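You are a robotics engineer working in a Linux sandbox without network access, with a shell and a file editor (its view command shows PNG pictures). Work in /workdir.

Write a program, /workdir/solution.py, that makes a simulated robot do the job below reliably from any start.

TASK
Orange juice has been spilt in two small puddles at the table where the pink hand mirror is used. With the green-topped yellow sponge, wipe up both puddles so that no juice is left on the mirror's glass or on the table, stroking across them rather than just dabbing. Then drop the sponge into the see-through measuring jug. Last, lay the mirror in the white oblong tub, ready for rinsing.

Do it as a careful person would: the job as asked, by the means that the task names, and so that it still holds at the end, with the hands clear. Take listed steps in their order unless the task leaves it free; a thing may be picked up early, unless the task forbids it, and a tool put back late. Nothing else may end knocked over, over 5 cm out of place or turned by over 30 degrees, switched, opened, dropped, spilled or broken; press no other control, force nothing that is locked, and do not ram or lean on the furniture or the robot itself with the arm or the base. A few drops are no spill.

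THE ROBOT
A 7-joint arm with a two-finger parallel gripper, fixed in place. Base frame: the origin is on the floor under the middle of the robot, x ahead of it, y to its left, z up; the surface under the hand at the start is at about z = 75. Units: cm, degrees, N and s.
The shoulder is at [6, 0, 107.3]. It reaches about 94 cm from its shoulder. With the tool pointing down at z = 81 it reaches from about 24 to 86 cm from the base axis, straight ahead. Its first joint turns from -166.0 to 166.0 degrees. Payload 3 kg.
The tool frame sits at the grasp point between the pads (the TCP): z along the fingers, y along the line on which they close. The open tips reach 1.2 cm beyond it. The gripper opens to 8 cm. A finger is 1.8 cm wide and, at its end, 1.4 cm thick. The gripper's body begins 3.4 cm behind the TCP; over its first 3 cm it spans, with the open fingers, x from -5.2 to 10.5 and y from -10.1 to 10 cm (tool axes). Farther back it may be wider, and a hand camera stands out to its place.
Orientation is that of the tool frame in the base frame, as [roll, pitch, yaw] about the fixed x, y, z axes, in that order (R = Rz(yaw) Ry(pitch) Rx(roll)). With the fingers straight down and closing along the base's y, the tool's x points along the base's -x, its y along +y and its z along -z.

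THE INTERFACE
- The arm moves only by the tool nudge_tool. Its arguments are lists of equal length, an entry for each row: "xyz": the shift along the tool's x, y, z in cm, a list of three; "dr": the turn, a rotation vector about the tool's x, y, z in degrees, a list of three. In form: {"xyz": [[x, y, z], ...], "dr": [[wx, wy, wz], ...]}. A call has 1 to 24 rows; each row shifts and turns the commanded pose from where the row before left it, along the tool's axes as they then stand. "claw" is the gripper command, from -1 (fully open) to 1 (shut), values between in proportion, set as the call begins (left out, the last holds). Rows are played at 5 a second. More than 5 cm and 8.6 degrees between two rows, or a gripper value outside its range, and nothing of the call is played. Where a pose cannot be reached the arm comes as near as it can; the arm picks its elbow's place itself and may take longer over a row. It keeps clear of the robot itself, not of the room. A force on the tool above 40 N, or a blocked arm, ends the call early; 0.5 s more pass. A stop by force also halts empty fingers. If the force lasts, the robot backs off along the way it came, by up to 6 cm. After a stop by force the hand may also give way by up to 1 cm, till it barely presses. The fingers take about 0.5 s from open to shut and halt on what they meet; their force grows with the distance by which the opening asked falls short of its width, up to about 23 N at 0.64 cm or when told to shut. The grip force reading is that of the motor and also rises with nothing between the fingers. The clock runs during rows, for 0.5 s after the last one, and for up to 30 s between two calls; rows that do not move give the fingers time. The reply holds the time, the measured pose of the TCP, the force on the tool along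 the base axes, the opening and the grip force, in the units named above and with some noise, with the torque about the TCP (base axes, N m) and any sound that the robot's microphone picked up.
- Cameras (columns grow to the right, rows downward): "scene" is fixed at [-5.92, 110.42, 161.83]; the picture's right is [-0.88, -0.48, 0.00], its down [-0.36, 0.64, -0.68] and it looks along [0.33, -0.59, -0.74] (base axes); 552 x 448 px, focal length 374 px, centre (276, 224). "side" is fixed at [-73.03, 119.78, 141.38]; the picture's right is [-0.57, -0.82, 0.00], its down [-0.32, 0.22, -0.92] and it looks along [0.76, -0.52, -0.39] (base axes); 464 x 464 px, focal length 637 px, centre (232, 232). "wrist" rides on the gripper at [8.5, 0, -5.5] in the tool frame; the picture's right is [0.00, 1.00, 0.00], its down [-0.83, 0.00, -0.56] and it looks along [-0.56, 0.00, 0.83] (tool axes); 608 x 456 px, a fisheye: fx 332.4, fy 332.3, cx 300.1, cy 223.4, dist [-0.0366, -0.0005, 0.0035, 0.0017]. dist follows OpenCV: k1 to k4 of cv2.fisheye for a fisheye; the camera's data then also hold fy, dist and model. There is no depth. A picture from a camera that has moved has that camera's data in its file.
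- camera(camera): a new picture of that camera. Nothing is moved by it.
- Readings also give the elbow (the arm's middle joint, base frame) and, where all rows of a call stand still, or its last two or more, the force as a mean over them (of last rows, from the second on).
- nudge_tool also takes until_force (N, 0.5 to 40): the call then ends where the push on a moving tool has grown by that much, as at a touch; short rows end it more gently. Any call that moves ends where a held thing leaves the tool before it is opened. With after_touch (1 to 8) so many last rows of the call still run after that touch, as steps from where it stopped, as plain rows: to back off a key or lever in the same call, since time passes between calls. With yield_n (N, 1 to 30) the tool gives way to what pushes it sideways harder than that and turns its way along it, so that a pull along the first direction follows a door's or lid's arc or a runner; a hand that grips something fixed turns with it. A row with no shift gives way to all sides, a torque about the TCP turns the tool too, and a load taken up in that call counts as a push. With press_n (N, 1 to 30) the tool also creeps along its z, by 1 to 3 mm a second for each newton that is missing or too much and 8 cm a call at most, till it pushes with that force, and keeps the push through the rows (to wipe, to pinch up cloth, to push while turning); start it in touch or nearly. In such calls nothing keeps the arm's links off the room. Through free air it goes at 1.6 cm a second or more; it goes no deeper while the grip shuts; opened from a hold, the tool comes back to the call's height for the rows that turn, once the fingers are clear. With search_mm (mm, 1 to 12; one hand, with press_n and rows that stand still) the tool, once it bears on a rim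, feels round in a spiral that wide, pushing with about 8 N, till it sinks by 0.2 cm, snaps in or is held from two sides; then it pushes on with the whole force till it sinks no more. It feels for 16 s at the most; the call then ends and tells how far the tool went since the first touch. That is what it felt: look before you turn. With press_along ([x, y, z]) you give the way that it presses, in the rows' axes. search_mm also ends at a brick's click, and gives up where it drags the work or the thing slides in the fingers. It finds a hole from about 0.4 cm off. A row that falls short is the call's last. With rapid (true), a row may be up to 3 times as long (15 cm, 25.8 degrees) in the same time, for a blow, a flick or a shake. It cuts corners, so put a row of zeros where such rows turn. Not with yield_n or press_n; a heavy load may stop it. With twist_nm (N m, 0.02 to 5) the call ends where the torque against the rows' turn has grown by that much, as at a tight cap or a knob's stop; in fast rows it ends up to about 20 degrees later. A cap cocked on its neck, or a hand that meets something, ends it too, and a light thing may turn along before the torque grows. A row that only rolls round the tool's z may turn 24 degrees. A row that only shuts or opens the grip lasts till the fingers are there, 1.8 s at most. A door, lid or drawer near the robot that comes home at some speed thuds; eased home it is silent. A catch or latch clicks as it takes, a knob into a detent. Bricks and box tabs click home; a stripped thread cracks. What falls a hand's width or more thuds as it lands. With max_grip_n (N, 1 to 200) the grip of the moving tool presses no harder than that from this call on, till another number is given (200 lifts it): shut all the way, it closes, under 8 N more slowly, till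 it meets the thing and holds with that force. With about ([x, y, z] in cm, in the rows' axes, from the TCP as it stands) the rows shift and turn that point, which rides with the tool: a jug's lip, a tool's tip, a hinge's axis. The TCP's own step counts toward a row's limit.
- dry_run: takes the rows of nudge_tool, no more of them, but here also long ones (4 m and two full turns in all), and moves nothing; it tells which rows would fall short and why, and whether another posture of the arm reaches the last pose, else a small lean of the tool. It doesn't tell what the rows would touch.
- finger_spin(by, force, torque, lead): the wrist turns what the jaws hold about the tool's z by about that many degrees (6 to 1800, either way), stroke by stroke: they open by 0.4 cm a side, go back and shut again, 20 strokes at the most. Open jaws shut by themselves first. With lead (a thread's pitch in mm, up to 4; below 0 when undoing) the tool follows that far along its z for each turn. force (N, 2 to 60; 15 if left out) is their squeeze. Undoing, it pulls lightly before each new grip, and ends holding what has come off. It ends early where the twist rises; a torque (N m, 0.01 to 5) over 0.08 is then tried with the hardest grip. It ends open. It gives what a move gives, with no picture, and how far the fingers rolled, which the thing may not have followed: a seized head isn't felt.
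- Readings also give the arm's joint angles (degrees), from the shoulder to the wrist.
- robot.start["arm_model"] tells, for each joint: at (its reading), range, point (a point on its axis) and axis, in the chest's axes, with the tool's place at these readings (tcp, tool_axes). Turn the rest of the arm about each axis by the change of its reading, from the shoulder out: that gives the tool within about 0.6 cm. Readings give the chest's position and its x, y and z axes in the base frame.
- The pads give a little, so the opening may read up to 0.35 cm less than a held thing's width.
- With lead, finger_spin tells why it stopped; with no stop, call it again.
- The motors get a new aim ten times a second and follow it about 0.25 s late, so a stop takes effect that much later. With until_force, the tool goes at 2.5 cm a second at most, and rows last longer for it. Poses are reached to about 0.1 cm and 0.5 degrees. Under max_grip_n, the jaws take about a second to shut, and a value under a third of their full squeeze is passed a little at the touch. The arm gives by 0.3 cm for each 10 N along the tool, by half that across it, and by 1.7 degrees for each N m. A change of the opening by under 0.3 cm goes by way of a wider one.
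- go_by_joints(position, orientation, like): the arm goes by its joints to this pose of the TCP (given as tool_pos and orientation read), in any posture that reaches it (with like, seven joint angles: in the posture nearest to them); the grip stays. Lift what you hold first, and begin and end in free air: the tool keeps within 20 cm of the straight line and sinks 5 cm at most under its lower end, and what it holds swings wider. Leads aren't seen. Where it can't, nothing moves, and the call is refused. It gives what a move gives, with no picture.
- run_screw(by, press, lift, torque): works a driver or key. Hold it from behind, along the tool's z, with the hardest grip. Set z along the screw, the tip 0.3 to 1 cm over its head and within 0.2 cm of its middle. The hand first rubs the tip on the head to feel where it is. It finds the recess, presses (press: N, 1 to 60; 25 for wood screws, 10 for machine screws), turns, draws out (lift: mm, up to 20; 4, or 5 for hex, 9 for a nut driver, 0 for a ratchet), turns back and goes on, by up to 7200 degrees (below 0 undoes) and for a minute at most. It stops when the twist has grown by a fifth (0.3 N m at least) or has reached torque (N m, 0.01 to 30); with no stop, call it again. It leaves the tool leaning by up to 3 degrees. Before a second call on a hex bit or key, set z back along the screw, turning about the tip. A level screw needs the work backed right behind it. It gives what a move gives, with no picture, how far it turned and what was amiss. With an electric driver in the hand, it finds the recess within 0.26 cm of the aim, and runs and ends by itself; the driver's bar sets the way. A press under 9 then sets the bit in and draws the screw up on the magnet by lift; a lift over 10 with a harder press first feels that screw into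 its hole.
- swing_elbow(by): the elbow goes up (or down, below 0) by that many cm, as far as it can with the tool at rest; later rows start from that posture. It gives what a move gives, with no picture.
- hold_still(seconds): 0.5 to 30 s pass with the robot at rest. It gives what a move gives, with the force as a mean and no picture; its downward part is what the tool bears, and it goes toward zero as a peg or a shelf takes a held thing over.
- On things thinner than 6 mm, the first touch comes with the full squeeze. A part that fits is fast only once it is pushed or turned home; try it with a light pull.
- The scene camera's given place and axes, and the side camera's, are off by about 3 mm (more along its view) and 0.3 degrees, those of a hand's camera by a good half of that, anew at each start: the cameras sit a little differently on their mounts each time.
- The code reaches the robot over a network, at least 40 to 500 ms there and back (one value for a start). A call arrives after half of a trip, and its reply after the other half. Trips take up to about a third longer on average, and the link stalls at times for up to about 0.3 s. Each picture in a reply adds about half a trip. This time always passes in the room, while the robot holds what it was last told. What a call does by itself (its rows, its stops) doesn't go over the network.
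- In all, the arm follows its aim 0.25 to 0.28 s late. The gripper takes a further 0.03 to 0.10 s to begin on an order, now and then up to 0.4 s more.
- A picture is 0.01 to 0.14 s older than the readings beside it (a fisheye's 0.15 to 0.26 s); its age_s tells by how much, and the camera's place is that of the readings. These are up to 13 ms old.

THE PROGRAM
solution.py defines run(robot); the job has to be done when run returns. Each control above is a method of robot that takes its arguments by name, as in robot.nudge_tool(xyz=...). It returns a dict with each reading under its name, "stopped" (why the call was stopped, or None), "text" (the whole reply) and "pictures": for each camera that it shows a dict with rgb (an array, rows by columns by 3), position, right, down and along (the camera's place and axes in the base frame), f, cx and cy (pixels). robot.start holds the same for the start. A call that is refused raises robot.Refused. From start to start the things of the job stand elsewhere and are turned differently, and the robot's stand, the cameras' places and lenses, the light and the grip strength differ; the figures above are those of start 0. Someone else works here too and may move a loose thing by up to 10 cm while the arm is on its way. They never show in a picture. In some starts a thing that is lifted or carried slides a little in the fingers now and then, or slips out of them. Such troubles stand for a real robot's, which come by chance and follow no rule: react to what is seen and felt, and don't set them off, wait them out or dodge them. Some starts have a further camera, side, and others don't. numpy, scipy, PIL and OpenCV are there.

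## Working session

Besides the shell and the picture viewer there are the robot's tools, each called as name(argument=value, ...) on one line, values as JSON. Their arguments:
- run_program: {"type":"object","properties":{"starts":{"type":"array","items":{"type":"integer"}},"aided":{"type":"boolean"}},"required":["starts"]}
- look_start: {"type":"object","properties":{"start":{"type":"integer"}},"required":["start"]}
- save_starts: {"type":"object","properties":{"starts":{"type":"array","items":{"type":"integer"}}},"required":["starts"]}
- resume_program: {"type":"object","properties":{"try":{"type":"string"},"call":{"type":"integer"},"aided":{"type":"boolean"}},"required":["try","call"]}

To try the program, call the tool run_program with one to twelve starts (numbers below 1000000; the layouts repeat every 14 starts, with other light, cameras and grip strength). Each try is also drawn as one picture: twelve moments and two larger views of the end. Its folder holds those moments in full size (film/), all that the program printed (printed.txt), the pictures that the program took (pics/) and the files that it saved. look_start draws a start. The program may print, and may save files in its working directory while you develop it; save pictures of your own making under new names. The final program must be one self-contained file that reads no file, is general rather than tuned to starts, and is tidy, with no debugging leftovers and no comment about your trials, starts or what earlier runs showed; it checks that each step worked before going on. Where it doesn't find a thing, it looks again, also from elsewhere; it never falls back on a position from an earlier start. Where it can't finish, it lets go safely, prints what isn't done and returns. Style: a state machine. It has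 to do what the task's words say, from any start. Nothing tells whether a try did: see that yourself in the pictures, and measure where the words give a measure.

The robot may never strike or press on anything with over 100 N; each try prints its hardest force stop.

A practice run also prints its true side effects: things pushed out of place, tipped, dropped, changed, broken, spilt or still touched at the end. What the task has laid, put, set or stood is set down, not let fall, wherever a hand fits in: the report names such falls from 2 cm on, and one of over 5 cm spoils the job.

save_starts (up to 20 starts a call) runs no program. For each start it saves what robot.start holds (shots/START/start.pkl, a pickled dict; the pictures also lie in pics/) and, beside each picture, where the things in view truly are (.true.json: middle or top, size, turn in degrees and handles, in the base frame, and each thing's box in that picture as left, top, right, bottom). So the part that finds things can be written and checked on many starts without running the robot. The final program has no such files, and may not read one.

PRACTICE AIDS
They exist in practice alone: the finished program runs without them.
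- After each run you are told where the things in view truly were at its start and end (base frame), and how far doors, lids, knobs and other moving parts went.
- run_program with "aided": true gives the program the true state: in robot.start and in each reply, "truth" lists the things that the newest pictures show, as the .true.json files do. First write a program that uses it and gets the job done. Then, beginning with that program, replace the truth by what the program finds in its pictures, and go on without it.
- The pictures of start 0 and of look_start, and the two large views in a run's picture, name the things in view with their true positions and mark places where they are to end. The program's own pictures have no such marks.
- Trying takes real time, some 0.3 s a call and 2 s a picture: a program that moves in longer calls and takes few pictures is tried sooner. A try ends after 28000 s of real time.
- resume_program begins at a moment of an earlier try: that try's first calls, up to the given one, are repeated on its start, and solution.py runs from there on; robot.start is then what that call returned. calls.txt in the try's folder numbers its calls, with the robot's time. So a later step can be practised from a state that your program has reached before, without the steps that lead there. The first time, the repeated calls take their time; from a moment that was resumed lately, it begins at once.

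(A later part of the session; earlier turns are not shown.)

```bash
cd /workdir && ls -la . dev && wc -l dev/p*.py && cat dev/p1_geometry.py
```

```text
.:
total 92
drwxr-xr-x  8 agent agent  4096 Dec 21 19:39 .
drwxr-xr-x 22 root  root   4096 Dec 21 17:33 ..
drwxr-xr-x  2 agent agent  4096 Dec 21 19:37 dev
drwxr-xr-x  2 agent agent  4096 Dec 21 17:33 pics
drwxr-xr-x 28 agent agent  4096 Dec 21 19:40 runs
drwxr-xr-x 16 agent agent  4096 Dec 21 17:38 shots
-rw-r--r--  1 agent agent 58509 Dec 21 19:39 solution.py
drwxr-xr-x  3 agent agent  4096 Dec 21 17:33 start0
drwxr-xr-x  2 agent agent  4096 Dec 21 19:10 tmp

dev:
total 132
drwxr-xr-x 2 agent agent  4096 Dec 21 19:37 .
drwxr-xr-x 8 agent agent  4096 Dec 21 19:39 ..
-rw-r--r-- 1 agent agent  1719 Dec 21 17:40 base0.py
-rw-r--r-- 1 agent agent  2991 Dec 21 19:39 dbg.py
-rw-r--r-- 1 agent agent   463 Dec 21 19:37 lg.py
-rw-r--r-- 1 agent agent   802 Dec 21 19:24 load.py
-rwxr-xr-x 1 agent agent   155 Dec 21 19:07 mk.sh
-rw-r--r-- 1 agent agent  9125 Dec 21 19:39 p1_geometry.py
-rw-r--r-- 1 agent agent 17681 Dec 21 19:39 p2_vision.py
-rw-r--r-- 1 agent agent  4524 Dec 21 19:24 p3_arm.py
-rw-r--r-- 1 agent agent 24188 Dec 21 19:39 p4_job.py
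-rw-r--r-- 1 agent agent   389 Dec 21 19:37 sv.py
-rw-r--r-- 1 agent agent  3155 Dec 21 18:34 tools.py
-rw-r--r-- 1 agent agent   935 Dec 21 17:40 x1.py
-rw-r--r-- 1 agent agent  1593 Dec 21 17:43 x2.py
-rw-r--r-- 1 agent agent  1539 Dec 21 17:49 x3.py
-rw-r--r-- 1 agent agent  1445 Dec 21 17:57 x4.py
-rw-r--r-- 1 agent agent  1339 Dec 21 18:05 x5.py
-rw-r--r-- 1 agent agent  2025 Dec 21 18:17 x6.py
-rw-r--r-- 1 agent agent  1875 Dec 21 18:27 x7.py
-rw-r--r-- 1 agent agent   847 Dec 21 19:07 x8.py
  232 dev/p1_geometry.py
  359 dev/p2_vision.py
  105 dev/p3_arm.py
  503 dev/p4_job.py
 1199 total
"""Wipe up two juice puddles, drop the sponge into the jug and lay the mirror in the tub.

Units are cm, degrees and N, in the robot's base frame. The file has four parts: shapes and
geometry, finding things in pictures, moving the arm, and the job's state machine.
"""
from collections import Counter
from dataclasses import dataclass, replace
from enum import Enum
from itertools import product

import cv2
import numpy as np
from scipy.ndimage import map_coordinates
from scipy.optimize import minimize
from scipy.spatial.transform import Rotation

# ----------------------------------------------------------------------------- shapes and geometry

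TABLE = 75.0
SHOULDER = np.array([6.0, 0.0, 107.3])
WRIST_BEHIND, WRIST_ASIDE, MAX_STRETCH = 21.0, 8.8, 71.2
HAND_CAMERA = np.array([8.5, 0.0, -5.5])        # in the tool frame
FINGER_TIP = 1.2                                # how far the tips reach beyond the TCP

SPONGE = (9.5, 6.5, 3.3)
SPONGE_BITE = 1.1                               # how far below the sponge's top the TCP grips it
MIRROR_LENGTH, MIRROR_THICK = 23.5, 1.2
HEAD_RADIUS, HEAD_AT = 5.75, 6.0                # the head's middle lies HEAD_AT from the mirror's
GLASS_RADIUS = 5.3
HANDLE_PROFILE = ((-11.4, -10.3, -8.0, -5.0, -2.5, -0.5), (0.8, 1.35, 1.3, 1.1, 0.92, 1.1))
HANDLE_GRIP = -8.5                              # where the fingers take it, from its middle
PIVOT = (0.0, 0.0, 0.7)                         # the point of the tool frame that it hangs from
JUG_RING_RADIUS, JUG_RING_Z = 3.95, TABLE + 0.5  # the dark ring round the jug's floor
JUG_RADIUS, JUG_HANDLE_REACH, JUG_RIM = 6.0, 10.0, TABLE + 14.5
TUB_HALF, TUB_CORNER = np.array([13.35, 7.35]), 2.0
TUB_FLOOR, TUB_RIM = TABLE + 0.3, TABLE + 7.5


def unit(angle):
    return np.array([np.cos(np.radians(angle)), np.sin(np.radians(angle))])


def wrap(angle, period=360.0):
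    return (angle + period / 2) % period - period / 2


def bearing(vector):
    return np.degrees(np.arctan2(vector[1], vector[0]))


def azimuth(point):
    """Direction of a point as seen from the arm's first joint."""
    return bearing(np.asarray(point[:2]) - SHOULDER[:2])


def radius(point):
    return np.linalg.norm(np.asarray(point[:2]) - SHOULDER[:2])


def polar(distance, angle):
    return SHOULDER[:2] + distance * unit(angle)


def at_height(xy, z):
    xy = np.asarray(xy, float)[..., :2]
    return np.concatenate([xy, np.full(xy.shape[:-1] + (1,), float(z))], -1)


@dataclass
class Spot:
    """Where a thing lies on the table: its middle, and the direction of its long axis."""
    xy: np.ndarray
    yaw: float = 0.0
    size: tuple = ()

    @property
    def axes(self):
        return np.array([unit(self.yaw), unit(self.yaw + 90)])

    def to_base(self, local):
        return self.xy + np.asarray(local, float) @ self.axes

    def to_local(self, points):
        return (np.asarray(points)[..., :2] - self.xy) @ self.axes.T


@dataclass
class Pose:
    """A pose of the TCP. The hand camera trails `heading`; `lean` swings the fingers from
    straight down toward the heading, and `roll` swings them to its left."""
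    xyz: np.ndarray
    heading: float
    lean: float = 0.0
    roll: float = 0.0

    @property
    def matrix(self):
        angles = [self.heading, 180 - self.lean, -self.roll]
        return Rotation.from_euler("ZYX", angles, degrees=True).as_matrix()

    def to_base(self, local):
        return self.xyz + np.asarray(local, float) @ self.matrix.T

    def to_local(self, points):
        return (np.asarray(points, float) - self.xyz) @ self.matrix

    def at(self, xy=None, z=None):
        xy = self.xyz if xy is None else xy
        return replace(self, xyz=at_height(xy, self.xyz[2] if z is None else z))

    def placing(self, local, target):
        """The pose shifted so that a point of the tool frame comes to `target`."""
        return replace(self, xyz=np.asarray(target, float) - self.matrix @ np.asarray(local, float))

    def backed(self, distance):
        return replace(self, xyz=self.to_base([0, 0, -distance]))

    @property
    def stretch(self):
        """How far the wrist is from the shoulder."""
        wrist = self.to_local(SHOULDER) + [0, 0, WRIST_BEHIND]
        return np.hypot(wrist[2], np.linalg.norm(wrist[:2]) - WRIST_ASIDE)

    def drawn_in(self):
        """The pose moved toward the robot by as much as the reach needs."""
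        pose = self
        while pose.stretch > MAX_STRETCH and radius(pose.xyz) > 40:
            pose = pose.at(polar(radius(pose.xyz) - 0.5, azimuth(pose.xyz)))
        return pose

    def tilted_out(self):
        """The pose with the fingers swung away from the robot by as much as the reach needs."""
        outward = unit(azimuth(self.xyz) - self.heading)
        for tilt in range(45):
            pose = replace(self, lean=self.lean + tilt * outward[0], roll=self.roll + tilt * outward[1])
            if pose.stretch <= MAX_STRETCH:
                break
        return pose

    @staticmethod
    def from_matrix(xyz, matrix):
        level = matrix @ np.diag([-1.0, 1.0, -1.0])
        heading, pitch, roll = Rotation.from_matrix(level).as_euler("ZYX", degrees=True)
        return Pose(np.array(xyz, float), heading, -pitch, roll)


def hand_boxes(opening):
    """The hand as boxes (lower corner, upper corner) in the tool frame."""
    boxes = [((-2.3, -10.1, -6.0), (2.3, 10.1, -3.4)),      # body, lower and upper part
             ((-3.1, -10.1, -15.0), (3.1, 10.1, -6.0)),
             ((-5.3, -2.5, -8.2), (-3.0, 2.5, -4.4))]       # box opposite the camera
    for side in (-1, 1):
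        tip = sorted(side * (opening / 2 + d) for d in (0.0, 1.4))
        root = sorted(side * (opening / 2 + d) for d in (0.6, 2.7))
        boxes += [((-0.9, tip[0], -1.0), (0.9, tip[1], FINGER_TIP)),
                  ((-1.1, root[0], -3.4), (1.1, root[1], -1.0))]
    return boxes


CAMERA_BOX = ((7.3, -1.5, -8.5), (11.0, 1.5, -4.7))


def sponge_box(size):
    """The held sponge as a box in the tool frame."""
    length, width, height = size
    return (-length / 2, -width / 2, -SPONGE_BITE), (length / 2, width / 2, height - SPONGE_BITE)


def held_mirror_parts(grip, droop, depth=PIVOT[2], skew=0.0):
    """Points on the held mirror's head and handle, in the tool frame. The fingers hold it `grip`
    from its middle, and it droops by that angle from the tool's -x toward its z."""
    along, width = HANDLE_PROFILE
    outlines = ([HEAD_AT, 0] + HEAD_RADIUS * circle(24),
                np.transpose([along + along, width + tuple(-w for w in width)]))
    turn = Rotation.from_euler("YZ", [180 + droop, skew], degrees=True).as_matrix()
    return [np.vstack([at_height(outline - [grip, 0], z) for z in (-0.45, 0.45)]) @ turn.T
            + [0, 0, depth] for outline in outlines]


def box_points(boxes, spacing=1.5):
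    grids = [np.meshgrid(*(np.linspace(a, b, int(np.ceil((b - a) / spacing)) + 1)
                           for a, b in zip(*box))) for box in boxes]
    return np.vstack([np.stack(grid, -1).reshape(-1, 3) for grid in grids])


def rounded_box_distance(local, half, corner):
    """Signed distance of plane points from a rectangle with rounded corners."""
    out = np.abs(local) - (np.asarray(half) - corner)
    return np.linalg.norm(np.maximum(out, 0), axis=-1) + np.minimum(out.max(-1), 0) - corner


def mirror_distance(local):
    """Signed distance of plane points from the mirror's outline."""
    head = np.linalg.norm(local - [HEAD_AT, 0], axis=-1) - HEAD_RADIUS
    return np.minimum(head, rounded_box_distance(local, (MIRROR_LENGTH / 2, 1.35), 1.35))


def prism_distance(sideways, above):
    """Signed distance from an upright prism, given the distances from its outline and top."""
    outside = np.hypot(np.maximum(sideways, 0), np.maximum(above, 0))
    return outside + np.minimum(np.maximum(sideways, above), 0)


def circle(count):
    return unit(np.arange(count) * 360.0 / count).T


def tub_outline():
    """Points along the tub's rim in its own frame, and their outward normals."""
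    points, normals = [], []
    for axis in (0, 1):
        reach = TUB_HALF[1 - axis] - TUB_CORNER
        for side in (-1, 1):
            normal = np.eye(2)[axis] * side
            for along in np.linspace(-reach, reach, int(5 * reach)):
                points.append(normal * TUB_HALF + np.eye(2)[1 - axis] * along)
                normals.append(normal)
    for normal in unit(np.add.outer([0, 90, 180, 270], [15, 30, 45, 60, 75]).ravel()).T:
        points.append(np.sign(normal) * (TUB_HALF - TUB_CORNER) + TUB_CORNER * normal)
        normals.append(normal)
    return np.array(points), np.array(normals)


def mirror_outline():
    """Points along the mirror's outline in its own frame, and their outward normals."""
    normals = [n for n in circle(72) if n[0] > -0.93]
    points = [np.array([HEAD_AT, 0]) + HEAD_RADIUS * n for n in normals]
    for along in np.arange(-10.3, -0.5, 0.4):
        for side in (-1, 1):
            points.append([along, side * np.interp(along, *HANDLE_PROFILE)])
            normals.append([0, side])
    return np.array(points), np.array(normals, float)
```

```bash
cd /workdir && cat dev/p2_vision.py
```

```text
# ----------------------------------------------------------------------------- finding things

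# Hue, its tolerance and the least saturation. The sponge's hues run from yellow to green.
SPONGE_COLOUR = (98, 58, 0.25)
PINK, JUICE = (345, 13, 0.19), (27, 7, 0.33)
RIM_CAP = 0.05      # an edge counts up to this contrast, so that bold edges don't prevail


class View:
    """One picture, white-balanced, with its camera's geometry. `in_front` are boxes in the
    frame of the tool at `tool` that hide the scene from the hand camera."""

    def __init__(self, picture, tool=None, in_front=()):
        self.position = np.array(picture["position"], float)
        self.axes = np.array([picture[name] for name in ("right", "down", "along")], float)
        self.focal = np.array([picture["f"], picture.get("fy", picture["f"])])
        self.centre = np.array([picture["cx"], picture["cy"]])
        self.fisheye = picture["dist"] if picture.get("model") == "fisheye" else None
        rgb = picture["rgb"].astype(np.float32)
        grey = rgb.mean(2)
        lit = (grey > 20) & (rgb.max(2) < 245)
        self.rgb = rgb / np.median(rgb[lit] / grey[lit][:, None], axis=0)
        self.log_grey = np.log(grey + 8)
        self.white_level = np.percentile(self.log_grey[lit], 90)
        self.hsv = cv2.cvtColor(cv2.GaussianBlur(self.rgb, (0, 0), 0.6) / 255, cv2.COLOR_RGB2HSV)
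        self.usable = np.ones(grey.shape, np.float32)
        if tool is not None:
            self.usable = self._unhidden(tool, in_front)

    def _distortion(self, theta):
        return 1 + sum(k * theta ** (2 * n + 2) for n, k in enumerate(self.fisheye))

    def _unhidden(self, tool, boxes, shrink=4):
        """Which pixels of the fisheye picture look past the hand and the lens's dark corners."""
        rows, columns = self.log_grey.shape
        pixels = np.dstack(np.meshgrid(np.arange(0, columns, shrink), np.arange(0, rows, shrink)))
        flat = (pixels + (shrink - 1) / 2 - self.centre) / self.focal
        bent = np.linalg.norm(flat, axis=2, keepdims=True) + 1e-9
        theta = bent / self._distortion(bent / self._distortion(bent))
        rays = np.dstack([flat / bent * np.sin(theta), np.cos(theta)]) @ self.axes @ tool.matrix
        hidden = bent[..., 0] > 1.05
        for box in boxes:
            ends = (np.array(box) - tool.to_local(self.position))[:, None, None] / (rays + 1e-9)
            hidden |= np.maximum(ends.min(0).max(-1), 0) < ends.max(0).min(-1)
        hidden = cv2.dilate(hidden.astype(np.float32), np.ones((5, 5)))
        return 1 - cv2.resize(hidden, (columns, rows))

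    def project(self, points):
        local = (np.asarray(points, float) - self.position) @ self.axes.T
        if self.fisheye is None:
            scale = 1 / np.maximum(local[..., 2:], 1e-3)
        else:
            off_axis = np.linalg.norm(local[..., :2], axis=-1, keepdims=True) + 1e-9
            theta = np.arctan2(off_axis, local[..., 2:])
            scale = theta * self._distortion(theta) / off_axis
        return self.centre + self.focal * scale * local[..., :2]

    def sample(self, image, points):
        """The image's values at base-frame points, and whether each point is in sight."""
        pixels = self.project(points)
        if pixels.ndim == 3:
            pixels = pixels.astype(np.float32)
            return (cv2.remap(image, pixels, None, cv2.INTER_LINEAR, None, cv2.BORDER_REPLICATE),
                    cv2.remap(self.usable, pixels, None, cv2.INTER_LINEAR) > 0.99)
        where = pixels.T[::-1]
        return (map_coordinates(image, where, order=1, mode="nearest"),
                map_coordinates(self.usable, where, order=1) > 0.99)

    def mask(self, colour):
        hue, saturation, value = cv2.split(self.hsv)
        middle, tolerance, least = colour
        found = (np.abs(wrap(hue - middle)) < tolerance) & (saturation > least) & (value > 0.06)
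        return found.astype(np.float32)


class Patch:
    """A square of the table as a raster, whose columns run along x and whose rows along y."""

    def __init__(self, centre, half, cell):
        steps = np.arange(-half, half + cell / 2, cell)
        self.cell = cell
        self.xy = np.dstack(np.meshgrid(steps, steps)) + np.asarray(centre[:2], float)

    def plan(self, view, image, z):
        return view.sample(image, at_height(self.xy, z))

    def share(self, views, colour, z):
        """For each cell, the share of those views that see it which show the colour."""
        plans = [self.plan(view, view.mask(colour), z) for view in views]
        return (sum(mask * seen for mask, seen in plans)
                / np.maximum(sum(seen * 1.0 for _, seen in plans), 1))

    def blobs(self, mask, least_area, join=0.0):
        """The cells' places for each connected part of the mask, the largest part first."""
        size = 2 * int(join / self.cell / 2) + 1
        grown = cv2.dilate(mask.astype(np.uint8), np.ones((size, size)))
        count, labels = cv2.connectedComponents(grown)
        areas = np.bincount(labels[mask], minlength=count) * self.cell ** 2
        return [self.xy[mask & (labels == n)] for n in np.argsort(-areas) if areas[n] >= least_area]

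    def peak(self, score):
        return self.xy[np.unravel_index(np.argmax(score), score.shape)].copy()


def climb(score, start, steps):
    """The local maximum of `score` near `start`, and its value."""
    start = np.array(start, float)
    simplex = np.vstack([start, start + np.diag(steps)])
    best = minimize(lambda x: -score(x), start, method="Nelder-Mead",
                    options={"initial_simplex": simplex, "xatol": 0.02, "fatol": 1.0})
    return best.x, -best.fun


def outline_contrast(view, mask, points, normals, reach):
    """For each outline point in sight: the mask just inside it, less the mask just outside."""
    inside, seen_inside = view.sample(mask, points - reach * normals)
    outside, seen_outside = view.sample(mask, points + reach * normals)
    return (inside - outside)[seen_inside & seen_outside]


def soft_mask(view, colour):
    return cv2.GaussianBlur(view.mask(colour), (0, 0), 1.5)


def sponge_silhouette(view, spot):
    """The outline of a box on the table, cast onto the table from the camera."""
    corners = spot.to_base(np.array([[1, 1], [1, -1], [-1, -1], [-1, 1]])
                           * (np.array(spot.size[:2]) / 2 - 0.05))
    eye = view.position
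    stretch = [(eye[2] - TABLE) / (eye[2] - TABLE - z) for z in (0.15, spot.size[2] - 0.15)]
    cast = np.vstack([eye[:2] + (corners - eye[:2]) * s for s in stretch])
    hull = cv2.convexHull(cast.astype(np.float32))[:, 0].astype(float)
    edges = np.roll(hull, -1, axis=0) - hull
    ends = np.cumsum(np.linalg.norm(edges, axis=1))
    along = (np.arange(64) + 0.5) / 64 * ends[-1]
    edge = np.searchsorted(ends, along)
    tangents = edges[edge] / np.linalg.norm(edges[edge], axis=1, keepdims=True)
    points = hull[edge] + edges[edge] - tangents * (ends[edge] - along)[:, None]
    return at_height(points, TABLE), at_height(tangents[:, ::-1] * [1, -1], 0)


def find_sponge(views, centre, half):
    """The sponge, lying on any of its faces, as a Spot whose size ends with its height."""
    patch = Patch(centre, half, 0.3)
    masks = [soft_mask(view, SPONGE_COLOUR) for view in views]

    def fit(pose, size, reach):
        spot = Spot(pose[:2], pose[2], size)
        contrast = np.concatenate([
            outline_contrast(view, mask, *sponge_silhouette(view, spot), reach)
            for view, mask in zip(views, masks)])
        return contrast.sum() / max(len(contrast), 48)

    length, width, thick = SPONGE
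    best, best_fit = None, 0.4
    for blob in patch.blobs(patch.share(views, SPONGE_COLOUR, TABLE + 2) > 0.5, 12)[:3]:
        if len(blob) * patch.cell ** 2 > 160:
            continue
        for size in (SPONGE, (length, thick, width), (width, thick, length)):
            starts = [np.append(blob.mean(0), yaw) for yaw in range(0, 180, 15)]
            pose = max(starts, key=lambda p: fit(p, size, 1.0))
            for reach in (1.0, 0.3):
                pose, quality = climb(lambda p: fit(p, size, reach), pose, (reach, reach, 6))
            if quality > best_fit:
                best, best_fit = Spot(pose[:2], pose[2], size), quality
    return best


def find_mirror(views, centre, half, z=TABLE + 0.8):
    """The mirror lying flat, as a Spot whose yaw points from the handle to the head."""
    patch = Patch(centre, half, 0.25)
    pink = patch.share(views, PINK, z).astype(np.float32)
    offsets = np.linalg.norm(Patch((0, 0), 7.5, patch.cell).xy, axis=2)
    frame, beyond = np.abs(offsets - HEAD_RADIUS + 0.3) < 0.3, np.abs(offsets - 6.9) < 0.4
    heads = cv2.filter2D(pink, -1, frame / frame.sum() - beyond / beyond.sum())
    head = patch.peak(heads)
    masks = [soft_mask(view, PINK) for view in views]
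    points, normals = mirror_outline()

    def fit(pose, reach):
        spot = Spot(pose[:2] - HEAD_AT * unit(pose[2]), pose[2])
        outline = at_height(spot.to_base(points), z), at_height(normals @ spot.axes, 0)
        contrast = np.concatenate([outline_contrast(view, mask, *outline, reach)
                                   for view, mask in zip(views, masks)])
        return contrast.sum() / max(len(contrast), 0.7 * len(points))

    pose = max((np.append(head, yaw) for yaw in range(0, 360, 4)), key=lambda p: fit(p, 0.6))
    pose, quality = climb(lambda p: fit(p, 0.3), pose, (0.3, 0.3, 2))
    return Spot(pose[:2] - HEAD_AT * unit(pose[2]), pose[2]) if quality > 0.3 else None


def head_of(mirror):
    return mirror.to_base([HEAD_AT, 0])


def find_puddle(views, centre, half, mirror):
    """The puddle on the table, as a Spot whose size is its radius."""
    patch = Patch(centre, half, 0.25)
    juice = patch.share(views, JUICE, TABLE) > 0.5
    juice &= np.linalg.norm(patch.xy - head_of(mirror), axis=2) > HEAD_RADIUS
    for blob in patch.blobs(juice, 6):
        middle, extent = cv2.minEnclosingCircle(blob.astype(np.float32))
        if extent < 6 and len(blob) * patch.cell ** 2 > 0.4 * np.pi * extent ** 2:
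            return Spot(np.array(middle), size=(extent,))
    return None


def find_traces(view, centre, reach, z):
    """The places within `reach` that show drops or a film of juice, as an array of points."""
    patch = Patch(centre, reach + 1, 0.08)
    rgb, seen = patch.plan(view, view.rgb, z)
    sponge = cv2.morphologyEx(patch.plan(view, view.mask(SPONGE_COLOUR), z)[0], cv2.MORPH_OPEN,
                              np.ones((5, 5)))
    seen &= cv2.dilate(sponge, np.ones((25, 25))) < 0.5
    seen &= np.linalg.norm(patch.xy - centre, axis=2) < reach
    tinged = np.zeros_like(seen)
    for blur, least in ((1.2, 0.07), (5, 0.036)):
        red, green, blue = cv2.split(cv2.GaussianBlur(rgb, (0, 0), blur))
        tinged |= (green - blue > least * (green + 15)) & (red - green > 0.6 * (green - blue))
        find_traces.peaks.append(((green - blue) / (green + 15))[seen & (red - green > 0.6 * (green - blue))].max(initial=0))
    return patch.xy[tinged & seen]


find_traces.peaks = []


def overlap(view, mask, parts):
    """How well convex parts (arrays of base-frame points) cover a mask, from 0 to 1."""
    drawn = np.zeros(mask.shape, np.uint8)
    for part in parts:
        hull = cv2.convexHull(np.round(np.clip(view.project(part), -2000, 2000) * 16).astype(np.int32))
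        cv2.fillConvexPoly(drawn, hull, 1, shift=4)
    drawn, mask = (drawn > 0) & (view.usable > 0.99), (mask > 0) & (view.usable > 0.99)
    return np.count_nonzero(drawn & mask) / max(np.count_nonzero(drawn | mask), 1)


def find_held_mirror(view, tool):
    """Where the fingers hold the mirror, from its middle, and by how much it droops."""
    mask = view.mask(PINK)

    def fit(guess):
        return overlap(view, mask, [tool.to_base(part) for part in held_mirror_parts(*guess)])

    start = max(((HANDLE_GRIP, droop, PIVOT[2], 0) for droop in range(0, 120, 4)), key=fit)
    best, quality = climb(fit, start, (0.7, 3, 0.3, 2))
    find_held_mirror.last = best, quality
    return tuple(best[:2]) if quality > 0.6 else None


def ring_score(view, patch):
    """For each cell, how fully a thin dark ring like that of the jug's floor surrounds it."""
    plan, seen = patch.plan(view, view.log_grey, JUG_RING_Z)
    plan = cv2.GaussianBlur(plan, (0, 0), 0.6)

    def shifted(image, by):
        move = np.float32([[1, 0, -by[0] / patch.cell], [0, 1, -by[1] / patch.cell]])
        return cv2.warpAffine(image, move, image.shape[::-1], borderMode=cv2.BORDER_REPLICATE)

    lines = []
    for across in circle(24)[:12] * 0.3:
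        before, after = shifted(plan, -across), shifted(plan, across)
        darker = (before + after) / 2 - plan - 0.2 * np.abs(after - before)
        lines.append(seen * np.clip(darker / 0.025, -0.6, 1))
    return sum(shifted(lines[(n + 1) // 2 % 12], JUG_RING_RADIUS * normal)
               for n, normal in enumerate(circle(48))) / 48


def find_jug(views, centre, half):
    """The see-through jug, by the ring round its floor, in the view that shows it best."""
    patch = Patch(centre, half + JUG_RING_RADIUS + 1, 0.15)
    score = np.max([ring_score(view, patch) for view in views], axis=0)
    return Spot(patch.peak(cv2.GaussianBlur(score, (0, 0), 0.6))) if score.max() > 0.6 else None


def sharp_part(view):
    """The picture's log brightness without its soft shades and shadows."""
    return cv2.GaussianBlur(view.log_grey, (0, 0), 0.7) - cv2.GaussianBlur(view.log_grey, (0, 0), 2)


def scan_for_tub(views, centre, half):
    """The poses at which a white rectangle of the tub's size has the clearest four sides."""
    patch = Patch(centre, half + 16, 0.3)
    size = patch.xy.shape[:2]
    plans = []
    for view in views:
        plan, seen = patch.plan(view, sharp_part(view), TUB_RIM)
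        slope = [cv2.Sobel(plan, cv2.CV_32F, dx, 1 - dx, ksize=1) for dx in (1, 0)]
        bright = patch.plan(view, view.log_grey, TUB_RIM)[0] > view.white_level - 0.5
        plans.append((slope, seen.astype(np.float32), bright))
    count = np.maximum(sum(seen for _, seen, _ in plans), 1)
    white = sum(seen * bright for _, seen, bright in plans) / count
    edges = {yaw: sum(seen * np.minimum(np.abs(gx * np.float32(unit(yaw)[0])
                                               + gy * np.float32(unit(yaw)[1])), RIM_CAP)
                      for (gx, gy), seen, _ in plans) / count for yaw in range(0, 180, 3)}
    long, short = np.round(TUB_HALF / patch.cell).astype(int)
    best = []
    for yaw in edges:
        turn = cv2.getRotationMatrix2D(((size[1] - 1) / 2, (size[0] - 1) / 2), yaw, 1)
        across = cv2.warpAffine(edges[(yaw + 90) % 180] - edges[yaw], turn, size)
        sides = cv2.blur(across, (2 * long - 10, 3))
        ends = cv2.blur(-across, (3, 2 * short - 10))
        four = [np.roll(sides, short, 0), np.roll(sides, -short, 0),
                np.roll(ends, long, 1), np.roll(ends, -long, 1)]
        inside = cv2.blur(cv2.warpAffine(white, turn, size), (2 * long, 2 * short))
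        score = np.prod(np.maximum(four, RIM_CAP / 20), axis=0) ** 0.25 * (inside > 0.75)
        score = score.astype(np.float32)
        peaks = (score == cv2.dilate(score, np.ones((7, 7)))) & (score > 0.7 * score.max())
        middles = Spot(np.array(centre[:2]), yaw).to_base(patch.xy[peaks] - centre[:2])
        best += [(value, (*middle, yaw)) for value, middle in zip(score[peaks], middles)]
    return [pose for _, pose in sorted(best, reverse=True)[:10]]


def find_tub(views, centre, half):
    """The white tub, by the outline of its rim."""
    points, normals = tub_outline()
    images = [sharp_part(view) for view in views]
    steps = np.linspace(-0.35, 0.35, 5)[:, None, None]

    def fit(pose, clutter_weight):
        spot = Spot(pose[:2], pose[2])
        rim, across = at_height(spot.to_base(points), TUB_RIM), at_height(normals @ spot.axes, 0)
        crosses = np.array([rim + steps * across, rim + steps * across[:, [1, 0, 2]] * [1, -1, 0]])
        total, count = np.zeros(len(points)), np.zeros(len(points))
        for view, image in zip(views, images):
            values, seen = view.sample(image, crosses.reshape(10, -1, 3))
            edge, clutter = np.minimum(np.ptp(values.reshape(2, 5, -1), axis=1) / 0.08, 1)
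            total += seen.all(0) * (edge - clutter_weight * clutter)
            count += seen.all(0)
        return (total / np.maximum(count, 1)).sum() / max((count > 0).sum(), 0.7 * len(points))

    fits = [climb(lambda p: fit(p, 1), start, (0.3, 0.3, 1.5))
            for start in scan_for_tub(views, centre, half)]
    pose, quality = max(fits, key=lambda entry: entry[1], default=(None, 0))
    find_tub.fits = fits
    if quality < 0.3:
        return None
    pose, _ = climb(lambda p: fit(p, 0), pose, (0.3, 0.3, 1))
    return Spot(pose[:2], pose[2])


def sponge_in_jug(view, jug):
    """Whether, seen from above, the sponge shows within the jug's mouth and nowhere round it."""
    patch = Patch(jug.xy, 14, 0.3)
    sponge = patch.share([view], SPONGE_COLOUR, TABLE + 7) > 0.5
    inside = np.linalg.norm(patch.xy - jug.xy, axis=2) < JUG_RADIUS + 0.5
    areas = [np.count_nonzero(sponge & part) * patch.cell ** 2 for part in (inside, ~inside)]
    sponge_in_jug.last = areas
    return areas[0] > 10 and areas[0] > 3 * areas[1]


def mirror_in_tub(view, tub):
    mirror = find_mirror([view], tub.xy, 16, TUB_FLOOR + 0.8)
    mirror_in_tub.last = mirror
    if mirror is None:
        return False
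    ends = tub.to_local(mirror.to_base([[-MIRROR_LENGTH / 2, 0], [MIRROR_LENGTH / 2, 0]]))
    return rounded_box_distance(ends, TUB_HALF, TUB_CORNER).max() < 0.5
```

```bash
cd /workdir && cat dev/p3_arm.py dev/dbg.py dev/load.py dev/lg.py dev/sv.py dev/mk.sh
```

```text
# ----------------------------------------------------------------------------- moving the arm

OPEN = 8.0
ROWS_PER_CALL, LONGEST_STEP, WIDEST_TURN = 24, 4.5, 8.0
WRIST_RANGE = (-209.0, 119.0)       # of the last joint, which is about azimuth less heading


class Setback(Exception):
    """A step didn't work out and may be tried again."""


def blend(first, second, share):
    return Pose(*(getattr(first, name) * (1 - share) + getattr(second, name) * share
                  for name in ("xyz", "heading", "lean", "roll")))


def swing(first, second):
    """Poses from one to the other, on a curve round the arm's first joint."""
    start, turn = azimuth(first.xyz), wrap(azimuth(second.xyz) - azimuth(first.xyz))
    count = int(max(abs(turn) / 20, abs(second.lean - first.lean) / 10,
                    abs(second.heading - first.heading) / 45)) + 1
    distances = np.linspace(radius(first.xyz), radius(second.xyz), count + 1)
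    return [blend(first, second, n / count).at(polar(distances[n], start + turn * n / count))
            for n in range(1, count + 1)]


def subdivide(poses, step, turn):
    """The poses after the first one, with as many in between as the step and turn ask for."""
    fine = []
    for first, second in zip(poses, poses[1:]):
        angles = [getattr(second, a) - getattr(first, a) for a in ("heading", "lean", "roll")]
        count = np.ceil(max(np.linalg.norm(second.xyz - first.xyz) / step,
                            np.abs(angles).sum() / turn) - 0.01)
        fine += [blend(first, second, (n + 1) / count) for n in range(int(count))]
    return fine


def rows_along(poses):
    pairs = list(zip(poses, poses[1:]))
    return {"xyz": [a.to_local(b.xyz).tolist() for a, b in pairs],
            "dr": [Rotation.from_matrix(a.matrix.T @ b.matrix).as_rotvec(degrees=True).tolist()
                   for a, b in pairs]}


def headings_like(heading, place):
    """The ways of winding the wrist to this heading at that place, the least wound first."""
    low, high = WRIST_RANGE
    wind = wrap(azimuth(place) - heading - (low + high) / 2) + (low + high) / 2
    winds = [wind] + [w for w in (wind - 360, wind + 360) if low - 45 < w < high + 45]
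    return [azimuth(place) - w for w in winds]


class Arm:
    """The robot's controls in terms of Poses. Headings count whole turns, as the wrist does."""

    def __init__(self, robot):
        self.robot = robot
        self.reading = robot.start
        self.heading = azimuth(robot.start["tool_pos"]) - robot.start["joint angles"][6]

    @property
    def pose(self):
        matrix = Rotation.from_euler("xyz", self.reading["orientation"], degrees=True).as_matrix()
        pose = Pose.from_matrix(self.reading["tool_pos"], matrix)
        return replace(pose, heading=self.heading + wrap(pose.heading - self.heading))

    @property
    def opening(self):
        return self.reading["gripper_width"]

    def reaches(self, poses):
        way = [self.pose] + subdivide([self.pose] + list(poses), 40, 90)
        if len(way) > ROWS_PER_CALL + 1:
            way = [way[n] for n in np.linspace(0, len(way) - 1, ROWS_PER_CALL + 1).astype(int)]
        try:
            return "would fall short" not in self.robot.dry_run(**rows_along(way))
        except self.robot.Refused:
            return False

    def move(self, poses, step=LONGEST_STEP, **options):
        """Go through the poses. Returns why the arm stopped early, or None."""
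        way = [self.pose] + subdivide([self.pose] + list(poses), step, WIDEST_TURN)
        for first in range(0, len(way) - 1, ROWS_PER_CALL):
            part = way[first:first + ROWS_PER_CALL + 1]
            self.reading = self.robot.nudge_tool(**rows_along(part), **options)
            self.heading = min((pose.heading for pose in part), key=lambda heading: abs(
                wrap(heading - self.pose.heading)))
            if self.reading["stopped"]:
                return self.reading["stopped"]
        return None

    def stand(self, rows, **options):
        still = [[0, 0, 0]] * rows
        self.reading = self.robot.nudge_tool(xyz=still, dr=still, **options)

    def set_opening(self, opening):
        self.stand(4, claw=1 - 2 * opening / OPEN)

    def look(self, carried=()):
        """A picture from the hand camera, once the arm is at rest."""
        self.reading = self.robot.hold_still(seconds=0.5)
        picture = self.robot.camera(camera="wrist")["pictures"]["wrist"]
        return View(picture, self.pose, hand_boxes(self.opening) + list(carried))


# ---- development overlay
import pickle as _pk, traceback as _tb
_LOG=[]; _VIEWS=[]
def _truth(r,name):
    for o in r.get('truth',[]) or []:
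        if o['name']==name: return o
def _wrap_state(n):
    f=getattr(Job,n)
    def g(self,*a,**k):
        print('>> %s t=%.0f call %d'%(n,self.arm.reading['t'],_N[0])); _ST[0]=n
        return f(self,*a,**k)
    setattr(Job,n,g)
_N=[0]; _ST=['']
for _n in 'survey fetch_sponge wipe_glass wipe_table drop_sponge fetch_mirror lay_mirror'.split(): _wrap_state(_n)
class _Spy:
    def __init__(s,r): s._r=r; s.Refused=r.Refused; s.start=r.start
    def __getattr__(s,n):
        f=getattr(s._r,n)
        def g(**k):
            _N[0]+=1
            r=f(**k)
            if n=='camera': s.pic=r['pictures'][k['camera']]
            if n=='nudge_tool':
                _LOG.append((_N[0],_ST[0],{a:b for a,b in k.items() if a not in('xyz','dr')},len(k['xyz']),{a:b for a,b in r.items() if a!='pictures'}))
                t=[l for l in r['text'].split('\n') if 'reach' in l or 'sound' in l or 'heard' in l]
                if (r['stopped'] and 'until_force' not in k) or t: print('   call',_N[0],r['stopped'],t,r['tool_pos'],r['gripper_width'],r['gripper_force'])
            return r
        return g
_look=Arm.look
def _look2(self,*a,**k):
    v=_look(self,*a,**k); _VIEWS.append(dict(n=_N[0],state=_ST[0],pic=self.robot.pic,xyz=self.pose.xyz,R=self.pose.matrix,opening=self.opening,truth=self.reading.get('truth'))); return v
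Arm.look=_look2
def _after(n,fn):
    f=getattr(Job,n)
    def g(self,*a,**k):
        r=f(self,*a,**k); fn(self,r,*a); return r
    setattr(Job,n,g)
_r1=lambda x:np.round(x,1).tolist()
_P=lambda p:'%s h%.0f l%.0f r%.0f'%(_r1(p.xyz),p.heading,p.lean,p.roll)
_after('search',lambda s,r,*a:print('   found',{k:(_r1(v.xy),round(v.yaw)) for k,v in s.at.items()}))
_after('locate',lambda s,r,n:print('   located',n,_r1(r.xy),round(r.yaw)))
_after('sponge_sits_well',lambda s,r:print('   sits %.2f'%s.last_fit,s.arm.opening,s.arm.reading['gripper_force']))
_after('see_mirror_hang',lambda s,r:print('   hang',_r1(find_held_mirror.last[0]),'%.2f'%find_held_mirror.last[1],'lean %.0f'%s.arm.pose.lean,(_truth(s.arm.reading,'hand mirror') or {}).get('tilt')))
_after('plan_sponge_grip',lambda s,r,sp:print('   grip',_P(r[0]),r[1],_r1(s.clearances(r[0].to_base(s.body(8))))))
_after('plan_strokes',lambda s,r,*a:a[1]<76 and print('   strokes',_P(r[0]),_r1(r[1].xyz)))
_after('plan_drop',lambda s,r,*a:print('   drop',_P(r)))
_after('plan_laying',lambda s,r,*a:print('   lay',_P(r[1]),'->',_P(r[-1])))
_ft=find_traces
def find_traces(*a):
    find_traces.peaks=[]; r=_ft(*a); print('   traces',a[2],len(r),np.round(find_traces.peaks,3),_r1(a[1])); return r
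def run(robot):
    try: Job(_Spy(robot)).run()
    except Exception: _tb.print_exc(file=__import__('sys').stdout)
    print('   jug',getattr(sponge_in_jug,'last',None),'tub',getattr(mirror_in_tub,'last',None))
    _pk.dump(dict(views=_VIEWS,log=_LOG),open('v.pkl','wb'))
import sys; sys.path.insert(0,'/workdir/dev')
exec(''.join(open('/workdir/dev/%s.py'%n).read() for n in ('p1_geometry','p2_vision','p3_arm','p4_job')))
from tools import grid,label,datasets,pickle,glob,loadpic,ortho,chroma
import time
def views_of(D,kind):
    return [View(p,Pose.from_matrix(t,R),hand_boxes(8)) for n,p,t,R in D['pics'] if n==kind]
def err(s,t,per=360):
    if s is None: return '   --none--   '
    return '%4.2f %5.1f'%(np.linalg.norm(s.xy-t[:2]), wrap(s.yaw-t[2],per) if len(t)>2 else 0)
def runviews(run):
    return pickle.load(open('/workdir/runs/%s/v.pkl'%run,'rb'))['views']
def runlog(run):
    return pickle.load(open('/workdir/runs/%s/v.pkl'%run,'rb'))['log']
def vw(e,extra=()): return View(e['pic'],Pose.from_matrix(e['xyz'],e['R']),hand_boxes(e['opening'])+list(extra))
exec(open('/workdir/dev/load.py').read())
run=sys.argv[1]; a,b=int(sys.argv[2]),int(sys.argv[3])
for n,st,k,rows,r in runlog(run):
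    T={o['name']:o for o in r.get('truth',[])}
    f=lambda nm:(nm[-3:],T[nm].get('centre',T[nm].get('top')),T[nm].get('yaw'),T[nm].get('tilt')) if nm in T else ''
    if a<=n<=b: print(n,st[:7],k,rows,r['t'],r['tool_pos'],r['ft_force'],r['gripper_width'],r['gripper_force'],(r['stopped'] or '')[:40],*[f(x) for x in sys.argv[4:]])
exec(open('/workdir/dev/load.py').read())
run=sys.argv[1]; a,b=int(sys.argv[2]),int(sys.argv[3])
V=[e for e in runviews(run) if a<=e['n']<=b][:12]
ims=[label(cv2.resize(e['pic']['rgb']*(110/e['pic']['rgb'].mean()),None,fx=0.8,fy=0.8,interpolation=cv2.INTER_AREA),'%d %s'%(e['n'],e['state'])) for e in V]
grid(ims,min(4,len(ims)) if len(ims)!=6 and len(ims)!=9 else 3,'/workdir/tmp/a.png')
#!/bin/bash
cd /workdir; cat dev/p1_geometry.py dev/p2_vision.py dev/p3_arm.py "$@" > solution.py; python3 -m py_compile solution.py && rm -rf __pycache__
```

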